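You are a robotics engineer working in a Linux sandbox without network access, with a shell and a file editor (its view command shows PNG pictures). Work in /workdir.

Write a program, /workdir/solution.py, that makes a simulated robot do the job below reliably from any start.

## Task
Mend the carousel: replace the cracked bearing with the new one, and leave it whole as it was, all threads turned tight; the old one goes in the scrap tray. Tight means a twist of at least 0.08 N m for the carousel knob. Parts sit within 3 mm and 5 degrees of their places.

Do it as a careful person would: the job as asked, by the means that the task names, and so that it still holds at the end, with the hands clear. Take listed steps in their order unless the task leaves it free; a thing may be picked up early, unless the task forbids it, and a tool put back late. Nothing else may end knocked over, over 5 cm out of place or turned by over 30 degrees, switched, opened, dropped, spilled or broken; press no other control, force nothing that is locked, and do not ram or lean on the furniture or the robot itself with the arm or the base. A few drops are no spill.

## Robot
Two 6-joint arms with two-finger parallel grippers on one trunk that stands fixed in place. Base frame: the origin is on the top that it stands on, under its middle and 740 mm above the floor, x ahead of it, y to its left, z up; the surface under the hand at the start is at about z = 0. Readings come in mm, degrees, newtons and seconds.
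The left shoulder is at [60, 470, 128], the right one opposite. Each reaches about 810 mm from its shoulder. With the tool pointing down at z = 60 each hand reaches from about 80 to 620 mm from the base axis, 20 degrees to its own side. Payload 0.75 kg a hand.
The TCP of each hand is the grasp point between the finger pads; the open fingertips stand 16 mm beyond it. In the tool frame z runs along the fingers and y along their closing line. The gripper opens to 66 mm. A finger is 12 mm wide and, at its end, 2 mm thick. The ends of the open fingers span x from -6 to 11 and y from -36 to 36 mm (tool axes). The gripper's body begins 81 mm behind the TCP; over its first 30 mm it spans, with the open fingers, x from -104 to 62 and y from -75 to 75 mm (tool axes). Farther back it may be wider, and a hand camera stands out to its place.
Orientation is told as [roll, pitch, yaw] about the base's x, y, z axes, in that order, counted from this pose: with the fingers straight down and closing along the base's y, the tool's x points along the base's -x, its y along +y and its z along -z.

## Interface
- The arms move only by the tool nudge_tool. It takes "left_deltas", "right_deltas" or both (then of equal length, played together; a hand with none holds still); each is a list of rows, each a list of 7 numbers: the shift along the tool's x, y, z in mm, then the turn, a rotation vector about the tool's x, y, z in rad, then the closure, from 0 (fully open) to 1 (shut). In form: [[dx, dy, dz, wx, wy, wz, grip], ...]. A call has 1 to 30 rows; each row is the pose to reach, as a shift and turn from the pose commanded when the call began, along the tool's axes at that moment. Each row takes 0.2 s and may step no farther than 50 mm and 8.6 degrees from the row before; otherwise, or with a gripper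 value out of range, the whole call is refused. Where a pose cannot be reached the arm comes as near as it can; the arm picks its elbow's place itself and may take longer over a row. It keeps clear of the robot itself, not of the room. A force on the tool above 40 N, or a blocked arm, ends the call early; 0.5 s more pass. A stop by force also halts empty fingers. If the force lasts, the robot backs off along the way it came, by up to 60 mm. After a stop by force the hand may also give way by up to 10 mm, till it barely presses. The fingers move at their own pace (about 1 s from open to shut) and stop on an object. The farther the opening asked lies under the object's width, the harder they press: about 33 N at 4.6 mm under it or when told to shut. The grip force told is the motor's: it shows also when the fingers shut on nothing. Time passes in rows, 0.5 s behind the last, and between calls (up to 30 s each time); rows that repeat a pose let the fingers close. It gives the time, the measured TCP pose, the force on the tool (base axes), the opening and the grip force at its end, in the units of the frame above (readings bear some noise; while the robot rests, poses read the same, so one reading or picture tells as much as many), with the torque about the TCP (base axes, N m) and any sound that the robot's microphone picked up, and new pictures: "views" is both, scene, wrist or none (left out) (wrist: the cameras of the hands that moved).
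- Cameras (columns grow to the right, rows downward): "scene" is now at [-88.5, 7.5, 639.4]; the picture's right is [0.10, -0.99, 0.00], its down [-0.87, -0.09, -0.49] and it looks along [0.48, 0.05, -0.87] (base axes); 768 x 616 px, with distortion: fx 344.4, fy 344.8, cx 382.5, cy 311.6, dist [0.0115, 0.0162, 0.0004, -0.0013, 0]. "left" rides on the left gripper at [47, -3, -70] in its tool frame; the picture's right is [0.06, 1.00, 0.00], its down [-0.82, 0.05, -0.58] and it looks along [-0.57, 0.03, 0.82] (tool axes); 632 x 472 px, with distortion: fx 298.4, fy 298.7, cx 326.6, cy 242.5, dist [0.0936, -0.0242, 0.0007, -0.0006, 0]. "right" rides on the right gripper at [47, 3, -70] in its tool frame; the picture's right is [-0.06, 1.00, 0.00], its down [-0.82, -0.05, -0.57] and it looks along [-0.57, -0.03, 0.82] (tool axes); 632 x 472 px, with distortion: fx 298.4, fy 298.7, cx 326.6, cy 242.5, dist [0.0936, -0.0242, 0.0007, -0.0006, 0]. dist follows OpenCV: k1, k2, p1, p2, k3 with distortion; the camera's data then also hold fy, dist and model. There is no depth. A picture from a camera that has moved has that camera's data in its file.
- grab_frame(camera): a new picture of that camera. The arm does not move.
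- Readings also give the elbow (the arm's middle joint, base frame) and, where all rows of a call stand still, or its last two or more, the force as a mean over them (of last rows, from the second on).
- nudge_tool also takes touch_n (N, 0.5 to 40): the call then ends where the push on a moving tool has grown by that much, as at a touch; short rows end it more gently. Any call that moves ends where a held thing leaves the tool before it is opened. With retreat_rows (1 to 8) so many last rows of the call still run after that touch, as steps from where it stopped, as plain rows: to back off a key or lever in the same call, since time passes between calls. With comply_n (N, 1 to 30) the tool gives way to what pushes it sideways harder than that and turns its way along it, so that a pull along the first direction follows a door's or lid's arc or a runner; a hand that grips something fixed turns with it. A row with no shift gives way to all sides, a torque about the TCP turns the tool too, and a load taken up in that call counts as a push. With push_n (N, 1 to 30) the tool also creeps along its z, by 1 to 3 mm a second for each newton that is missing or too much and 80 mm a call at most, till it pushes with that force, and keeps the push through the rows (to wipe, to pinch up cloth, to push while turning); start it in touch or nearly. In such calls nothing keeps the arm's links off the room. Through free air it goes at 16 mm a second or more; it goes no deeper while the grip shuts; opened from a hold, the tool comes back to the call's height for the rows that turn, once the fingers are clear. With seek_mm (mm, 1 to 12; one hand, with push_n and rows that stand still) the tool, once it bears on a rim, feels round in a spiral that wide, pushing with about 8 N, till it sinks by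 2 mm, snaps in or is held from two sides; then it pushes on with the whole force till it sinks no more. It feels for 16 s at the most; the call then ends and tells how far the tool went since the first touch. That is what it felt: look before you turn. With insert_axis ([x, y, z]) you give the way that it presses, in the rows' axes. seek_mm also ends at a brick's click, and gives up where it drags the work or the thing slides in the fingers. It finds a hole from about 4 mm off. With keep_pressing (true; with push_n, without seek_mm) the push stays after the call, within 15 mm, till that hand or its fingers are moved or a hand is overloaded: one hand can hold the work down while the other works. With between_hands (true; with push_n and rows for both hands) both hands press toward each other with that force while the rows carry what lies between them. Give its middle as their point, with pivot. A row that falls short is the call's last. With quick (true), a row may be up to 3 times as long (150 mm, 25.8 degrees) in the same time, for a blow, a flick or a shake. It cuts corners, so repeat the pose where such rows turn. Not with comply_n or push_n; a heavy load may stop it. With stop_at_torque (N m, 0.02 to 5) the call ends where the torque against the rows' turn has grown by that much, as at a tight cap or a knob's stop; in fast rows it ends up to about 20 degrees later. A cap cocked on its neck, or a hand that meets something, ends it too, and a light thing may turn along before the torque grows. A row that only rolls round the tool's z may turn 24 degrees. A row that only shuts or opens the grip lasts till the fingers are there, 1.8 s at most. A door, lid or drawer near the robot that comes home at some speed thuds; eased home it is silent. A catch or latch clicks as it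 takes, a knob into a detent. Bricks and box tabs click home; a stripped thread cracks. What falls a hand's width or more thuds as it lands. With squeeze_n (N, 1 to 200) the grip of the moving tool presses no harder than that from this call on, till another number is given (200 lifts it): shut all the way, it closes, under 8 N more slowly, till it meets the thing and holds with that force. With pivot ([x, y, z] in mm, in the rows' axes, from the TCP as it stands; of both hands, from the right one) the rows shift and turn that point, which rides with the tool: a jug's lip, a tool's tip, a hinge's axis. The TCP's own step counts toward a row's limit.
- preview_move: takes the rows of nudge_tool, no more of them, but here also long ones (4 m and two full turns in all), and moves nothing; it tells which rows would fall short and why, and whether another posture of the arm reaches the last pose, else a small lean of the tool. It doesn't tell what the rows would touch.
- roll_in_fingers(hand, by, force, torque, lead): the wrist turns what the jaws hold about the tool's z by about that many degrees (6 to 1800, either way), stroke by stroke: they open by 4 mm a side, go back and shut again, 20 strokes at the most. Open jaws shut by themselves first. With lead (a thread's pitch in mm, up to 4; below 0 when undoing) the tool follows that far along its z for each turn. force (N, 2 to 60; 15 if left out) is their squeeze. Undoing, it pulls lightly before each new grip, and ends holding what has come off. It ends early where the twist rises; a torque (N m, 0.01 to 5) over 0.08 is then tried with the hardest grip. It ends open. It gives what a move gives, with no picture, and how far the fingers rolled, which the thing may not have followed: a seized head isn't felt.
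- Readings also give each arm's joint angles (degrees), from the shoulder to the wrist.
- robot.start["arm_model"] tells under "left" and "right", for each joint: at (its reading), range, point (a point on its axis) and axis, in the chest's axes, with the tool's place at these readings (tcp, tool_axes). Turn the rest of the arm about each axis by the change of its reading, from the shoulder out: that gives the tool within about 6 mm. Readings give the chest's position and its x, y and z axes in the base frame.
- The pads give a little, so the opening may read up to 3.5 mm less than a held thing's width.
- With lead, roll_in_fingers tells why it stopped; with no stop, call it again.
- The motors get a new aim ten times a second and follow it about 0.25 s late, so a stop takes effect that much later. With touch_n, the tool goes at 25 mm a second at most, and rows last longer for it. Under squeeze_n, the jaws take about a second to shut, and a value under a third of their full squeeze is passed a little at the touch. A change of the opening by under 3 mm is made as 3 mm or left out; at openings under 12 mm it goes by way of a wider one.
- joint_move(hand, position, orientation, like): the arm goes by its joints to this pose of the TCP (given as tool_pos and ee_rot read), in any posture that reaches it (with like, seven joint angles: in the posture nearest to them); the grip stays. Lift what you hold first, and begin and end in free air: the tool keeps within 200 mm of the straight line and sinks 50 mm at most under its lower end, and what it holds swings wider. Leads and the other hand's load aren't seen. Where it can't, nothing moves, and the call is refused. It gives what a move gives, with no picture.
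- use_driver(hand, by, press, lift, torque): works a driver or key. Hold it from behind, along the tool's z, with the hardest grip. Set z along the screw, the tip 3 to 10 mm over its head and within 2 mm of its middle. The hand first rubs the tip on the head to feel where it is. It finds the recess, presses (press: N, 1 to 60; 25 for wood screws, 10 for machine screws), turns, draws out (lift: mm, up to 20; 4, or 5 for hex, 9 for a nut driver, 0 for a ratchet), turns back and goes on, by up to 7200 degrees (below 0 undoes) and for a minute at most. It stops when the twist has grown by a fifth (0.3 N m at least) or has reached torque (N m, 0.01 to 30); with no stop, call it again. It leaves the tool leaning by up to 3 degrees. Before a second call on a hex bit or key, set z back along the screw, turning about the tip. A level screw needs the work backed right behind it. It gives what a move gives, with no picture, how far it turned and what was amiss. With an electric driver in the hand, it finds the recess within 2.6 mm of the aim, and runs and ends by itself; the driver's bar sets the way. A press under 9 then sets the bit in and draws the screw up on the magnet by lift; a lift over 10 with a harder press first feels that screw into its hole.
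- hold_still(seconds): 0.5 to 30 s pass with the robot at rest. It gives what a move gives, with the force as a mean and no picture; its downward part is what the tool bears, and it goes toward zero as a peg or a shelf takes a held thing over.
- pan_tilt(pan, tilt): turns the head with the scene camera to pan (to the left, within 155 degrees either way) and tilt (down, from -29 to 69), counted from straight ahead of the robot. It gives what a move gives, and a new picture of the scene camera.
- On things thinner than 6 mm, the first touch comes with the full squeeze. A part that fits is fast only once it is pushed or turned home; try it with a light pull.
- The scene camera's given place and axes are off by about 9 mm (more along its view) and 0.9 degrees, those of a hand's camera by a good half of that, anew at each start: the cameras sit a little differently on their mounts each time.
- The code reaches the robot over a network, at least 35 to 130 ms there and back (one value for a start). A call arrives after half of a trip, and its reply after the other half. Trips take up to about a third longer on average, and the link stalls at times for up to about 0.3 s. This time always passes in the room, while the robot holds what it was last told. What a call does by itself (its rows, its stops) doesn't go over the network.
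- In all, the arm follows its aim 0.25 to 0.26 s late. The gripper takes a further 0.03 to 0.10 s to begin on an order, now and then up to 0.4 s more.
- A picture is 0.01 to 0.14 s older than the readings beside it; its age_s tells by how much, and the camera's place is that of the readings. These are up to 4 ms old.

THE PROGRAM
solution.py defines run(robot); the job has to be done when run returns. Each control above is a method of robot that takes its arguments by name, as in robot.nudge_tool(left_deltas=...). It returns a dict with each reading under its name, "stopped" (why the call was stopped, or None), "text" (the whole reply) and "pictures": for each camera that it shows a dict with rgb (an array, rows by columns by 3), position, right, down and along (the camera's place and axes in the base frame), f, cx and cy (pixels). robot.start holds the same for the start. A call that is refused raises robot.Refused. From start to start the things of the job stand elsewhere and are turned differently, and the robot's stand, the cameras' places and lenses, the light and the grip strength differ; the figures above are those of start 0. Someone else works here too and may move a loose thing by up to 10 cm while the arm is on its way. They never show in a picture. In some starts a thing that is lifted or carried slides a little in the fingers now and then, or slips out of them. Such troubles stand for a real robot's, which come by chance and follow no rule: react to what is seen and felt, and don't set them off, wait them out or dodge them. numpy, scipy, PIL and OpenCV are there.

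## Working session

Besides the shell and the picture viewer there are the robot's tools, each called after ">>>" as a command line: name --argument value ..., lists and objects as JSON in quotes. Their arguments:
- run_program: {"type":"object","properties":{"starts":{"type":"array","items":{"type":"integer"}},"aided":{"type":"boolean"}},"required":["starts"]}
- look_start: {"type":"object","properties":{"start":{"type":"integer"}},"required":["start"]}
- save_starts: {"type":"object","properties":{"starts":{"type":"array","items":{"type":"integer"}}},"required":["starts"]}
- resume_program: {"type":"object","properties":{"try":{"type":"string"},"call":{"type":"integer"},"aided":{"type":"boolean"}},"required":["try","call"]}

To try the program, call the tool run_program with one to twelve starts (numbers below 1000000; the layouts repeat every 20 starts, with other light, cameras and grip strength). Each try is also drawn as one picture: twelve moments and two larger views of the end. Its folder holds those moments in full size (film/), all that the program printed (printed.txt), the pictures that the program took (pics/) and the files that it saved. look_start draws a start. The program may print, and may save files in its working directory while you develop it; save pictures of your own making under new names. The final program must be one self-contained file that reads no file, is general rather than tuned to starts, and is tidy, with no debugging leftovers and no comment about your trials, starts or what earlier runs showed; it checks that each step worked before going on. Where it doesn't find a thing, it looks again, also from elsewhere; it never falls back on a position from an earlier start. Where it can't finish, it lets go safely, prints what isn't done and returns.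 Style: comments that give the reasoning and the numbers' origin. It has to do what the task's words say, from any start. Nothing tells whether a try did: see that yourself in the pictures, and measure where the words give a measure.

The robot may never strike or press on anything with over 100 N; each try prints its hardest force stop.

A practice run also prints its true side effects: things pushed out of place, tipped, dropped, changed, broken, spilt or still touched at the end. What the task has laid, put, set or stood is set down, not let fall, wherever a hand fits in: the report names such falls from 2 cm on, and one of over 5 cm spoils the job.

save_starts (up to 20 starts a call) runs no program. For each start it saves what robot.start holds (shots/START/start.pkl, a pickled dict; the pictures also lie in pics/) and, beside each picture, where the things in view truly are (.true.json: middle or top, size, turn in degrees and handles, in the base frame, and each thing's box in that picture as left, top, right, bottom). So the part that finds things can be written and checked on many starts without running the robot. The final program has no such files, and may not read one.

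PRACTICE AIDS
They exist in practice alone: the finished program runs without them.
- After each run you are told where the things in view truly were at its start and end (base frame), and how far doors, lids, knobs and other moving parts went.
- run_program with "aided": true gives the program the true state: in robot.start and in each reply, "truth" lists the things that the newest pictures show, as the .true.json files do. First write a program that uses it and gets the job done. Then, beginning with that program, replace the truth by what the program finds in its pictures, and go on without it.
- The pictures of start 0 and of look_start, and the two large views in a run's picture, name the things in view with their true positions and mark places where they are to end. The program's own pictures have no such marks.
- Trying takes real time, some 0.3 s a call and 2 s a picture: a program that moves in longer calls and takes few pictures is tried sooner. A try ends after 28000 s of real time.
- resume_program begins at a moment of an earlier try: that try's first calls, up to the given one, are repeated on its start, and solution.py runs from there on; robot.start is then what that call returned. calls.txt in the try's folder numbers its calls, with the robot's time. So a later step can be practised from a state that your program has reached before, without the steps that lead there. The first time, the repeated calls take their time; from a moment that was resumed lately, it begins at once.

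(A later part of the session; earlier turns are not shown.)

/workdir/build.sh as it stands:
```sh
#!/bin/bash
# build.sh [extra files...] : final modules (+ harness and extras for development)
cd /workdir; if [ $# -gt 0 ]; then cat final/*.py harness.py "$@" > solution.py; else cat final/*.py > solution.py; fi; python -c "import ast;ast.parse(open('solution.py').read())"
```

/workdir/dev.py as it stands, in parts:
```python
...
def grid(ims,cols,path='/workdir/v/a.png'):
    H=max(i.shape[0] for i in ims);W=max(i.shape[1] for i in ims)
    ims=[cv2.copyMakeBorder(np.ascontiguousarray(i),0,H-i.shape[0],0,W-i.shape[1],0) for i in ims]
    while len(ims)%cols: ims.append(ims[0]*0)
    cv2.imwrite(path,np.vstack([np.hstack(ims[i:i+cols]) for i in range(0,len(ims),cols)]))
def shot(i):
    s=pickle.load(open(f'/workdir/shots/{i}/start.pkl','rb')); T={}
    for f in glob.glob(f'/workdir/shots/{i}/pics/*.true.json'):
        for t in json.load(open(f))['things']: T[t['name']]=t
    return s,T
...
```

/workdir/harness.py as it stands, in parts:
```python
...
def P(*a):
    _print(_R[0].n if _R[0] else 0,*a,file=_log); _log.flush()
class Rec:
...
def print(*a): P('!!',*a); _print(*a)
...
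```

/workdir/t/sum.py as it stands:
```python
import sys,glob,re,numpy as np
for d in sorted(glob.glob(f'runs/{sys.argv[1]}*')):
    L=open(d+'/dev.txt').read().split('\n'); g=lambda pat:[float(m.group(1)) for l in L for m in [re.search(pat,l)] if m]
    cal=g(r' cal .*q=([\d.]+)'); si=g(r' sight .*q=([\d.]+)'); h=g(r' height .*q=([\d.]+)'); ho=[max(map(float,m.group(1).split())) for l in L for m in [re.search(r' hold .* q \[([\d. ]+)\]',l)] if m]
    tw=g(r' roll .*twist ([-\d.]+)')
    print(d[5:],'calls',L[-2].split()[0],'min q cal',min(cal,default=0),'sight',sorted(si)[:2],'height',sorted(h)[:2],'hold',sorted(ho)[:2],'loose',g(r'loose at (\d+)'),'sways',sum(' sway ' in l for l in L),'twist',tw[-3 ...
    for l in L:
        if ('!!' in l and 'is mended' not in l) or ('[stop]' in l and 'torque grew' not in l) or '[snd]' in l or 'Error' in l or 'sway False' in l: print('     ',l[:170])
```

```bash
cd /workdir && python t/sum.py 024; grep -n -B6 -A14 "not where it was" runs/024_start34/dev.txt | grep -v "   go " | cut -c1-200
```

```text
024_start31 calls 868 min q cal 0.76 sight [0.04, 0.64] height [0.08, 0.7] hold [0.66, 0.67] loose [16.0] sways 3 twist [0.22, 0.25, 0.2]
      512 !! Trouble: the earring disc is not where it was.
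      659   sway False 3
      659 !! Trouble: the carousel knob does not go onto the spindle.
      715   sway False 2
      715 !! Trouble: the carousel knob does not go onto the spindle.
024_start32 calls 20 min q cal 0.75 sight [] height [] hold [] loose [] sways 0 twist []
024_start33 calls 21 min q cal 0.7 sight [] height [] hold [] loose [] sways 0 twist []
024_start34 calls 779 min q cal 0.75 sight [0.0, 0.0] height [0.12, 0.18] hold [0.65, 0.66] loose [18.0] sways 2 twist [0.18, 0.24, 0.32]
      430 !! Trouble: the spacer sleeve is not where it was.
      453 !! Trouble: the spacer sleeve is not where it was.
      638   sway False 2
      638 !! Trouble: the carousel knob does not go onto the spindle.
024_start35 calls 21 min q cal 0.71 sight [] height [] hold [] loose [] sways 0 twist []
024_start36 calls 401 min q cal 0.75 sight [0.36, 0.38] height [0.88, 0.9] hold [] loose [] sways 0 twist [-0.02, 0.02, 0.05]
      135 !! Trouble: the carousel is not where it was.
      157 !! Trouble: the carousel is not where it was.
      179 !! Trouble: the carousel is not where it was.
      207 !! Trouble: the carousel is not where it was.
      230 !! Trouble: the carousel is not where it was.
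      253 !! Trouble: the carousel is not where it was.
      276 !! Trouble: the carousel is not where it was.
      299 !! Trouble: the carousel is not where it was.
      322 !! Trouble: the carousel is not where it was.
      346 !! Trouble: the carousel is not where it was.
      368 !! Trouble: the carousel is not where it was.
      392 !! Trouble: the carousel is not where it was.
      401 !! Not done: the cracked bearing is not in the scrap tray; the new bearing is not on the carousel; the knob is not turned tight on the mended carousel.
024_start37 calls 791 min q cal 0.8 sight [0.1, 0.31] height [0.2, 0.66] hold [0.64, 0.68] loose [18.0] sways 0 twist [0.21, 0.22, 0.24]
      284 !! Trouble: the left arm was stopped: out of reach.
      333 !! Trouble: the scrap tray is not where it was.
      457 !! Trouble: the ring dish is not where it was.
024_start38 calls 712 min q cal 0.74 sight [0.58, 0.58] height [0.73, 0.77] hold [0.73, 0.75] loose [22.0] sways 0 twist [0.19, 0.21, 0.33]
296-419 == put_on spacer sleeve t=758
297-422   sight l carousel q=0.88 [303.86  53.17   0.47] d [ 0.46  0.37 -0.17] lean [0.03 0.01] [([300.0, 53.0, 79.0], -88.0, 0, 422)]
298-424   sight l carousel q=0.89 [304.22  53.29   0.77] d [0.36 0.12 0.31] lean [-0.14  0.19] [([300.0, 53.0, 79.0], -88.0, 0, 424)]
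299-424 == pick_up spacer sleeve t=766
300-427   sight l spacer sleeve q=0.88 [303.35 379.96  -1.76] d [ 0.1   1.15 -0.27] lean [-0.11 -0.01] [([301.0, 379.0, 17.0], -45.0, 0, 427)]
301-430   sight l spacer sleeve q=0.00 [304.21 379.54  -1.6 ] d [ 0.86 -0.42  0.16] lean [ 0.01 -0.  ] [([373.0, 413.0, 17.0], -43.0, 0, 430)]
302:430 !! Trouble: the spacer sleeve is not where it was.
303-430 == clear_hands t=777
304-441   sight l carousel q=0.86 [303.85  52.92   0.62] d [-0.37 -0.37 -0.15] lean [-0.01  0.03] [([300.0, 53.0, 79.0], -88.0, 0, 441)]
305-441   height spacer sleeve None q=0.18
306-441 == locate spacer sleeve t=795
307-443   find spacer sleeve None [([373.0, 413.0, 17.0], -43.0, 0, 443)]
308-444   find spacer sleeve (0.49, array([109.72, 614.91,  -8.14]), array([ 0., -0.,  1.])) [([373.0, 413.0, 17.0], -43.0, 0, 444)]
309-445 == put_on spacer sleeve t=805
310-447   sight l carousel q=0.88 [303.68  52.91   0.52] d [-0.17 -0.   -0.1 ] lean [0.07 0.02] [([300.0, 53.0, 79.0], -88.0, 0, 447)]
311-449   sight l carousel q=0.87 [303.8   53.68   0.79] d [0.12 0.76 0.27] lean [-0.15  0.25] [([300.0, 53.0, 79.0], -88.0, 0, 449)]
312-449 == pick_up spacer sleeve t=813
313-453   sight l spacer sleeve q=0.00 [109.54 614.94  -8.14] d [-0.19  0.03 -0.  ] lean [-0.  0.] [([373.0, 413.0, 17.0], -43.0, 0, 453)]
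314:453 !! Trouble: the spacer sleeve is not where it was.
315-453 == clear_hands t=824
316-460   sight l carousel q=0.86 [303.64  53.19   0.56] d [-0.16 -0.48 -0.24] lean [0.05 0.  ] [([300.0, 53.0, 79.0], -88.0, 0, 460)]
317-460   height spacer sleeve None q=0.12
318-460 == locate spacer sleeve t=838
319-462   find spacer sleeve None [([373.0, 413.0, 17.0], -43.0, 0, 462)]
320-463   find spacer sleeve (0.63, array([379.11, 415.76,  -1.44]), array([-0., -0.,  1.])) [([373.0, 413.0, 17.0], -43.0, 0, 463)]
321-464 == put_on spacer sleeve t=848
322-466   sight l carousel q=0.88 [303.61  52.53   0.7 ] d [-0.03 -0.66  0.14] lean [0.05 0.07] [([300.0, 53.0, 79.0], -88.0, 0, 466)]
323-468   sight l carousel q=0.88 [303.74  53.5    0.83] d [0.13 0.97 0.13] lean [-0.14  0.25] [([300.0, 53.0, 79.0], -88.0, 0, 468)]
324-468 == pick_up spacer sleeve t=856
325-471   sight l spacer sleeve q=0.94 [375.29 414.13  -1.79] d [-3.82 -1.63 -0.35] lean [-0.16 -0.06] [([373.0, 413.0, 17.0], -43.0, 0, 471)]
326-474   sight l spacer sleeve q=0.91 [375.67 412.5   -1.56] d [ 0.38 -1.63  0.23] lean [-0.49 -0.1 ] [([373.0, 413.0, 17.0], -43.0, 0, 474)]
327-476   sight l spacer sleeve q=0.88 [375.82 412.58  -1.3 ] d [0.15 0.08 0.25] lean [-0.58 -0.24] [([373.0, 413.0, 17.0], -43.0, 0, 476)]
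328-477   settle 1 [-0.49  0.39 -0.18] [-0.17  0.09 -0.  ] q [ 11.  -5. 142.  -1.  19.   0.]
```

```bash
cd /workdir && grep -h -o "out of reach, approached.\{0,200\}" -r runs/*/calls.txt runs/*/printed.txt 2>/dev/null | sort | uniq -c | head; ls runs/024_start37 runs/024_start37/fits | head -20; grep -h "tray" runs/02[34]*/dev.txt | cut -c1-170; cat t/pics.py; cat dev.py | head -70
```

```text
runs/024_start37:
calls.txt
dev.txt
film
film.png
fits
log.pkl
pics
printed.txt
snap
solution.py

runs/024_start37/fits:
0007_find.jpg
0008_cal.jpg
0010_cal.jpg
0012_cal.jpg
0014_cal.jpg
0016_cal.jpg
0020_cal.jpg
32 == locate scrap tray t=86
33   find scrap tray (0.63, array([ 262.5 , -113.62,   -4.65]), array([ 0., -0.,  1.])) [([262.0, -114.0, 15.0], -99.0, 0, 30)]
294   sight r scrap tray q=0.64 [ 266.29 -115.23   -6.75] d [ 3.79 -1.61 -2.1 ] lean [-0.52  0.1 ] [([262.0, -114.0, 15.0], -99.0, 0, 294)]
704   sight r scrap tray q=0.82 [ 266.85 -112.88   -6.24] d [0.56 2.35 0.51] lean [-0.12 -0.29] [([263.0, -112.0, 15.0], -99.0, 0, 704)]
706 !! The carousel is mended, and the cracked bearing is in the scrap tray.
32 == locate scrap tray t=116
33   find scrap tray (0.83, array([ 192.41, -215.23,   -3.  ]), array([-0., -0.,  1.])) [([188.0, -215.0, 15.0], -72.0, 0, 33)]
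311   sight r scrap tray q=0.64 [ 190.64 -210.87   -3.06] d [-1.77  4.36 -0.06] lean [0.08 0.05] [([188.0, -215.0, 15.0], -72.0, 0, 311)]
866   sight r scrap tray q=0.72 [ 193.52 -207.95   -6.63] d [ 2.88  2.92 -3.56] lean [0.03 0.54] [([190.0, -212.0, 15.0], -72.0, 0, 866)]
868 !! The carousel is mended, and the cracked bearing is in the scrap tray.
32 == locate scrap tray t=113
33   find scrap tray (0.77, array([ 274.09, -106.  ,   -4.39]), array([0.02, 0.  , 1.  ])) [([268.0, -105.0, 15.0], -6.0, 0, 30)]
294   sight r scrap tray q=0.51 [ 272.02 -102.18   -5.04] d [-2.07  3.83 -0.65] lean [ 0.15 -0.05] [([268.0, -105.0, 15.0], -6.0, 0, 294)]
777   sight r scrap tray q=0.81 [ 272.73 -100.32   -9.33] d [ 0.72  1.86 -4.29] lean [0.17 0.5 ] [([269.0, -104.0, 15.0], -6.0, 0, 777)]
779 !! The carousel is mended, and the cracked bearing is in the scrap tray.
33 == locate scrap tray t=119
34   find scrap tray (0.89, array([ 156.6 , -140.37,   -4.18]), array([-0.  , -0.01,  1.  ])) [([158.0, -139.0, 15.0], -80.0, 0, 31)]
401 !! Not done: the cracked bearing is not in the scrap tray; the new bearing is not on the carousel; the knob is not turned tight on the mended carousel.
33 == locate scrap tray t=119
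34   find scrap tray (0.76, array([ 274.6 , -109.51,   -4.64]), array([0.01, 0.01, 1.  ])) [([280.0, -106.0, 15.0], -90.0, 0, 31)]
333   sight r scrap tray q=0.31 [284.33 -96.32  -5.28] d [ 9.73 13.18 -0.64] lean [ 0.08 -0.13] [([280.0, -106.0, 15.0], -90.0, 0, 333)]
333 !! Trouble: the scrap tray is not where it was.
352 == locate scrap tray t=688
353   find scrap tray (0.76, array([ 274.74, -109.56,   -4.71]), array([0.01, 0.01, 1.  ])) [([280.0, -106.0, 15.0], -90.0, 0, 349)]
372   sight r scrap tray q=0.61 [285.76 -94.9   -4.7 ] d [11.02 14.66  0.01] lean [0.31 0.02] [([280.0, -106.0, 15.0], -90.0, 0, 372)]
789   sight r scrap tray q=0.74 [282.89 -96.96  -7.66] d [-2.87 -2.06 -2.96] lean [0.47 0.32] [([281.0, -105.0, 15.0], -90.0, 0, 789)]
791 !! The carousel is mended, and the cracked bearing is in the scrap tray.
32 == locate scrap tray t=116
33   find scrap tray (0.9, array([ 358.63, -214.81,   -3.7 ]), array([ 0.02, -0.  ,  1.  ])) [([350.0, -211.0, 15.0], -109.0, 0, 33)]
312   sight r scrap tray q=0.66 [ 356.19 -212.54   -5.  ] d [-2.44  2.28 -1.3 ] lean [ 0.62 -0.33] [([350.0, -211.0, 15.0], -109.0, 0, 312)]
710   sight r scrap tray q=0.77 [ 358.63 -210.34   -5.96] d [ 2.44  2.19 -0.97] lean [ 0.33 -0.09] [([351.0, -209.0, 15.0], -109.0, 0, 710)]
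712 !! The carousel is mended, and the cracked bearing is in the scrap tray.
from dev import *
# pics.py run cols scale [x0,y0,x1,y1] calls...
run,cols,sc=sys.argv[1],int(sys.argv[2]),float(sys.argv[3]); a=sys.argv[4:]
box=[int(x) for x in a.pop(0).split(',')] if ',' in a[0] else None
L=pickle.load(open(f'runs/{run}/log.pkl','rb')); ims=[]
for i in map(int,a):
    for c,p in L[i][2]['pictures'].items():
        im=cv2.imdecode(p['rgb'],1)
        if c!='scene': im=im[::-1,::-1]
        if box: im=im[box[1]:box[3],box[0]:box[2]]
        ims.append(label(cv2.resize(im,None,fx=sc,fy=sc,interpolation=cv2.INTER_CUBIC if sc>1 else cv2.INTER_AREA),f'{i} {c}'))
grid(ims,cols)
import glob,pickle,json,sys,time,numpy as np,cv2
np.set_printoptions(precision=2,suppress=True,linewidth=220)
def src(upto='z'):
    return ''.join(open(f).read() for f in sorted(glob.glob('/workdir/final/*.py')) if f.split('/')[-1][0]<=upto)
def load(f):
    L=pickle.load(open(f,'rb'))
    for n,k,o in L:
        for p in o.get('pictures',{}).values():
            if p['rgb'].ndim<3: p['rgb']=cv2.imdecode(p['rgb'],1)[:,:,::-1].copy()
    return L
def overlay(v,fits,sc=2,mask=True,crop=None,flip=False):
    im=v.rgb[:,:,::-1].copy()
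    if mask: im[(v.free==0),0]=np.minimum(im[(v.free==0),0].astype(int)+30,255)
    im=cv2.resize(im,None,fx=sc,fy=sc,interpolation=cv2.INTER_CUBIC); U=[]
    for f in fits:
        P,uv,n=f.outline()
        if len(P)==0: continue
        off,c=v.edges(uv,n,2); U.append(uv)
        for q,o,cc in zip(uv,off,c):
            cv2.circle(im,(int(round(((q[0]+.5)*sc-.5)*16)),int(round(((q[1]+.5)*sc-.5)*16))),10,(0,255,0) if abs(o)<0.8 and cc>2.5 else (0,0,255),-1,cv2.LINE_AA,4)
    if crop and U:
        U=np.vstack(U); c=(U.min(0)+U.max(0))/2*sc; x=int(np.clip(c[0]-crop[0]/2,0,max(im.shape[1]-crop[0],0))); y=int(np.clip(c[1]-crop[1]/2,0,max(im.shape[0]-crop[1],0))); im=im[y:y+crop[1],x:x+crop[0]]
    return np.ascontiguousarray(im[::-1,::-1] if flip else im)
def label(im,s): cv2.putText(im,s,(3,14),0,0.5,(0,255,255),1); return im
def grid(ims,cols,path='/workdir/v/a.png'):
    H=max(i.shape[0] for i in ims);W=max(i.shape[1] for i in ims)
    ims=[cv2.copyMakeBorder(np.ascontiguousarray(i),0,H-i.shape[0],0,W-i.shape[1],0) for i in ims]
    while len(ims)%cols: ims.append(ims[0]*0)
    cv2.imwrite(path,np.vstack([np.hstack(ims[i:i+cols]) for i in range(0,len(ims),cols)]))
def shot(i):
    s=pickle.load(open(f'/workdir/shots/{i}/start.pkl','rb')); T={}
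    for f in glob.glob(f'/workdir/shots/{i}/pics/*.true.json'):
        for t in json.load(open(f))['things']: T[t['name']]=t
    return s,T
def ba(fits,P,mk,free,its,minq=0.45,prior=1.0):
    """fits: [(Fit,key)]; mk(P,key)->stack. Adjusts shape parameters."""
    from scipy.spatial import cKDTree
    for it in range(its):
        H=np.eye(len(free))*prior; b=np.zeros(len(free))
        for f,key in fits:
            f.stack=mk(P,key); f.refine(2); f.refine(2)
            if f.quality<minq: continue
            X,uv,n=f.outline(); off,c=f.view.edges(uv,n,2); w=np.clip((c-1)/5,0,1)/(1+(off/0.7)**2)**2
            J=np.einsum('ni,nij->nj',n,f.slopes(X)); Jp=np.zeros((len(uv),len(free))); st=f.stack
            for j,k in enumerate(free):
                f.stack=mk(dict(P,**{k:P[k]+0.02}),key)
                if all(np.array_equal(getattr(a[0],'profile',getattr(a[0],'edges',0)),getattr(b_[0],'profile',getattr(b_[0],'edges',0))) for a,b_ in zip(st,f.stack)): continue
                _,u2,_=f.outline(); d,i=cKDTree(u2).query(uv); Jp[:,j]=np.where(d<0.2,((u2[i]-uv)*n).sum(1)/0.02,0)
            f.stack=st
            A=J.T@(J*w[:,None])+f.prior; B=J.T@(Jp*w[:,None]); H+=Jp.T@(Jp*w[:,None])-B.T@np.linalg.solve(A,B); b+=Jp.T@(w*off)
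        d=np.linalg.solve(H,b)
        for k,x in zip(free,d): P[k]+=1.2*np.clip(x,-.7,.7)
    print({k:round(float(P[k]),2) for k in free}); print(np.round([f.quality for f,_ in fits],2))
def replay(run):
    """yields (name,kwargs,reply,truth dict) of a logged run"""
    T={}
    for n,k,o in load(f'/workdir/runs/{run}/log.pkl'):
        for t in o.get('truth',[]) or []: T[t['name']]=t
        yield n,k,o,dict(T)
G={}
def make(name): return object.__new__(G[name])
```

View /workdir/runs/024_start37/fits/0333_tray.jpg

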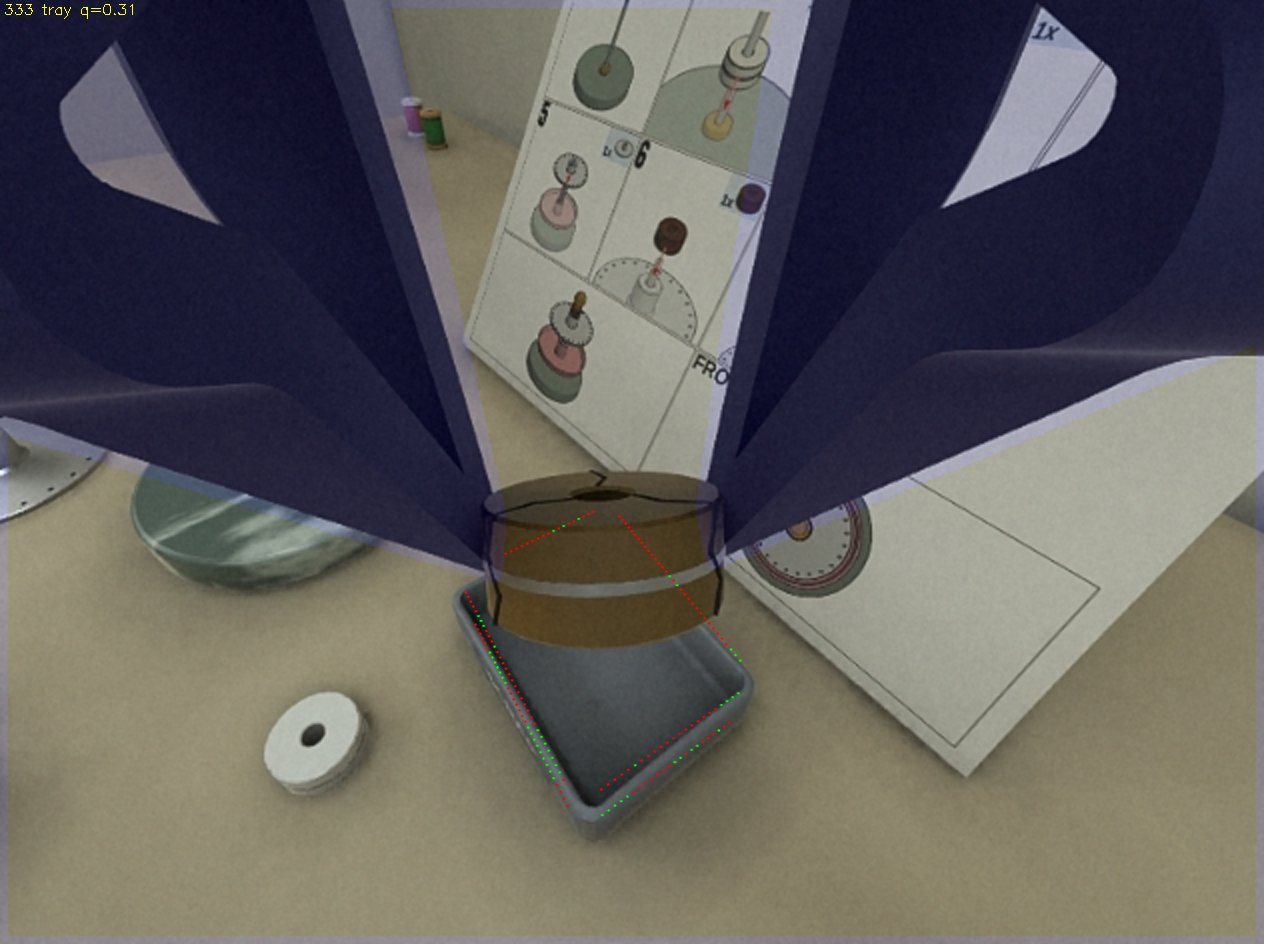

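```bash
cd /workdir && ./py - <<'E'
from dev import *
s,T=shot(0); print(T['scrap tray']); print(T['carousel knob']); print(T['leaflet'])
ims=[cv2.imread(f)[380:944,300:1000] for f in ['runs/024_start37/fits/0789_tray.jpg','runs/024_start34/fits/0777_tray.jpg','runs/024_start38/fits/0710_tray.jpg','runs/024_start31/fits/0866_tray.jpg']]
grid(ims,2)
E
```

```text
{'name': 'scrap tray', 'centre': [354.0, -14.0, 15.0], 'size': [120.0, 90.0, 30.0], 'yaw': 162.0, 'tilt': 0, 'foot_top_z': [0.0, 30.0], 'box': [-8, 39, 115, 174]}
{'name': 'carousel knob', 'centre': [300.0, 150.0, 162.0], 'size': [27.0, 27.0, 26.0], 'yaw': -90.0, 'tilt': 0, 'foot_top_z': [149.0, 175.0], 'box': [106, 61, 156, 107]}
{'name': 'leaflet', 'centre': [590.0, 154.0, 133.0], 'size': [420.0, 193.0, 265.0], 'yaw': -95.0, 'tilt': 0, 'foot_top_z': [0.0, 265.0], 'box': [11, 209, 386, 456]}
```

View /workdir/v/a.png

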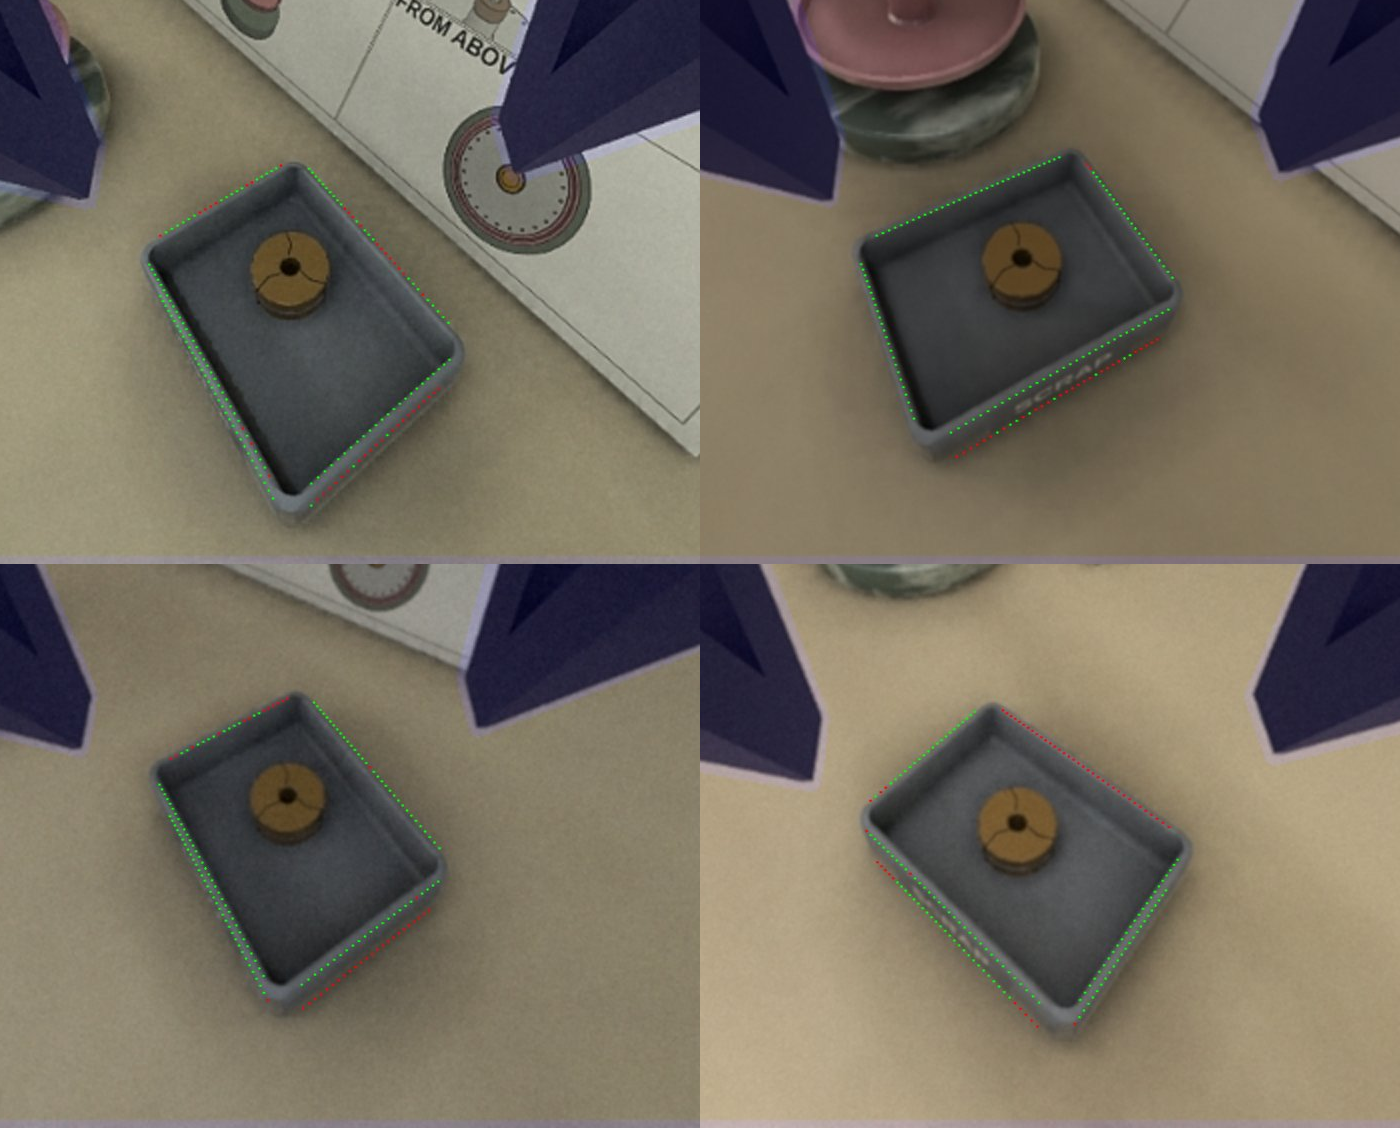

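```bash
cd /workdir && cat > exp/e16.py <<'E'

def run(robot):
    r=Rec(robot)
    def show(o): P([l for l in o['text'].split('\n') if 'reach' in l], o['stopped'], o['left_tool_pos'], list(o.keys()))
    o=r.nudge_tool(left_deltas=[[-40*i,0,-10*i,0,0,0,0] for i in range(1,16)]); show(o)
    o=r.nudge_tool(left_deltas=[[20,0,0,0,0,0,0]]*2); show(o)
    o=r.nudge_tool(left_deltas=[[-40*i,0,0,0,0,0,0] for i in (1,2,3,4,3,2,1,0,-1)]); show(o)
    o=r.nudge_tool(left_deltas=[[-40*i,0,0,0,0,0,0] for i in (1,2,3,3)]); show(o)
E
./build.sh exp/e16.py; grep -h " cal " runs/02[34]*/dev.txt | awk '{for(i=1;i<=NF;i++) if($i=="cost") print $(i+1)}' | sort -n | tail -8; grep -h " hold " runs/02[34]*/dev.txt | sed 's/.*hold \([a-z ]*\) w.* d \[\(.*\)\] \([-0-9.]*\) at.*/\1 | \2 | \3/' | awk -F'|' '{split($2,a," "); m=sqrt(a[1]^2+a[3]^2); if(m>1.2||$3>2||$3<-2) print}'
```

```text
14.4
15.9
16.9
17.5
17.5
17.8
24.7
27.1
walnut collar | -1.17  0.21  0.77 | 1.6
new bearing | -1.35 -0.28  1.03 | 0.9
spacer sleeve | -0.72  0.23  1.56 | 0.8
carousel knob | -0.34 -0.07  1.47 | -0.2
carousel knob | 0.33 0.01 3.49 | 1.3
walnut collar | -1.09  0.25  0.65 | 1.5
spacer sleeve | -1.53  0.17  0.84 | -1.9
new bearing | -1.04 -0.26  0.79 | 1.0
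spacer sleeve | -1.43  0.04  0.92 | -1.5
walnut collar | -1.51  0.08  0.3  | 1.4
```

>>> run_program --starts '[10]' --aided true

```text
start 10: the program ran to its end; ended at 4 s after 4 calls; force stops 0; side effects: none; picture: runs/025_start10/film.png
truly, at the start (base frame, mm): new bearing middle [167.0, -172.0, 8.0], turned 136.0 degrees; ring dish middle [250.0, 50.0, 63.0], turned -90.0 degrees; earring disc middle [250.0, 50.0, 124.0], turned -90.0 degrees; walnut collar middle [250.0, 50.0, 142.0], turned -90.0 degrees; carousel knob middle [250.0, 50.0, 162.0], turned -90.0 degrees; scrap top [262.0, -114.0, 4.0], turned -99.0 degrees; marble carousel base middle [250.0, 50.0, 79.0], turned -90.0 degrees; leaflet middle [471.0, 104.0, 133.0], turned -96.0 degrees; scrap tray middle [262.0, -114.0, 15.0], turned -99.0 degrees
truly, at the end (base frame, mm): new bearing middle [167.0, -172.0, 8.0], turned 136.0 degrees; ring dish middle [250.0, 50.0, 63.0], turned -90.0 degrees; earring disc middle [250.0, 50.0, 124.0], turned -90.0 degrees; walnut collar middle [250.0, 50.0, 142.0], turned -90.0 degrees; carousel knob middle [250.0, 50.0, 162.0], turned -90.0 degrees; scrap top [262.0, -114.0, 4.0], turned -99.0 degrees; leaflet middle [471.0, 104.0, 133.0], turned -96.0 degrees; scrap tray middle [262.0, -114.0, 15.0], turned -99.0 degrees; marble carousel base middle [250.0, 50.0, 79.0], turned -90.0 degrees
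```

```bash
cd /workdir && cut -c1-900 runs/025_start10/dev.txt
```

```text
1 ['left hand out of reach, approached as far as the arm can: row 2 (row 2: joint 5 at its end (1 is at the shoulder); short by 28.0 mm and 0.0 degrees)'] None [333.4, 71.3, 288.7] ['stopped', 'text', 't', 'left_tool_pos', 'left_ee_rot', 'left_ft_force', 'left_ft_torque', 'left_gripper_width', 'left_grasp_force', 'left_joint angles', 'left_elbow', 'left hand out of reach, approached as far as the arm can', 'right_tool_pos', 'right_ee_rot', 'right_ft_force', 'right_ft_torque', 'right_gripper_width', 'right_grasp_force', 'right_joint angles', 'right_elbow', "left joints allow a turn about the tool's z of", 'chest position', 'chest axes', 'head pan, tilt', 'truth', 'pictures']
2 [] None [315.7, 70.2, 279.6] ['stopped', 'text', 't', 'left_tool_pos', 'left_ee_rot', 'left_ft_force', 'left_ft_torque', 'left_gripper_width', 'left_grasp_force', 'left_joint angles', 'left_elbow', 'right_tool_pos', 'right_ee_rot', 'right_ft_force', 'right_ft_torque', 'right_gripper_width', 'right_grasp_force', 'right_joint angles', 'right_elbow', "left joints allow a turn about the tool's z of", 'chest position', 'chest axes', 'head pan, tilt', 'truth', 'pictures']
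3 ['left hand out of reach, approached as far as the arm can: row 1 (row 1: joint 5 at its end (1 is at the shoulder); short by 19.0 mm and 0.0 degrees)'] None [335.2, 71.9, 287.7] ['stopped', 'text', 't', 'left_tool_pos', 'left_ee_rot', 'left_ft_force', 'left_ft_torque', 'left_gripper_width', 'left_grasp_force', 'left_joint angles', 'left_elbow', 'left hand out of reach, approached as far as the arm can', 'right_tool_pos', 'right_ee_rot', 'right_ft_force', 'right_ft_torque', 'right_gripper_width', 'right_grasp_force', 'right_joint angles', 'right_elbow', "left joints allow a turn about the tool's z of", 'chest position', 'chest axes', 'head pan, tilt', 'truth', 'pictures']
4 ['left hand out of reach, approached as far as the arm can: row 1 (row 1: joint 5 at its end (1 is at the shoulder); short by 36.0 mm and 0.0 degrees)'] None [337.6, 72.4, 287.1] ['stopped', 'text', 't', 'left_tool_pos', 'left_ee_rot', 'left_ft_force', 'left_ft_torque', 'left_gripper_width', 'left_grasp_force', 'left_joint angles', 'left_elbow', 'left hand out of reach, approached as far as the arm can', 'right_tool_pos', 'right_ee_rot', 'right_ft_force', 'right_ft_torque', 'right_gripper_width', 'right_grasp_force', 'right_joint angles', 'right_elbow', "left joints allow a turn about the tool's z of", 'chest position', 'chest axes', 'head pan, tilt', 'truth', 'pictures']
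```

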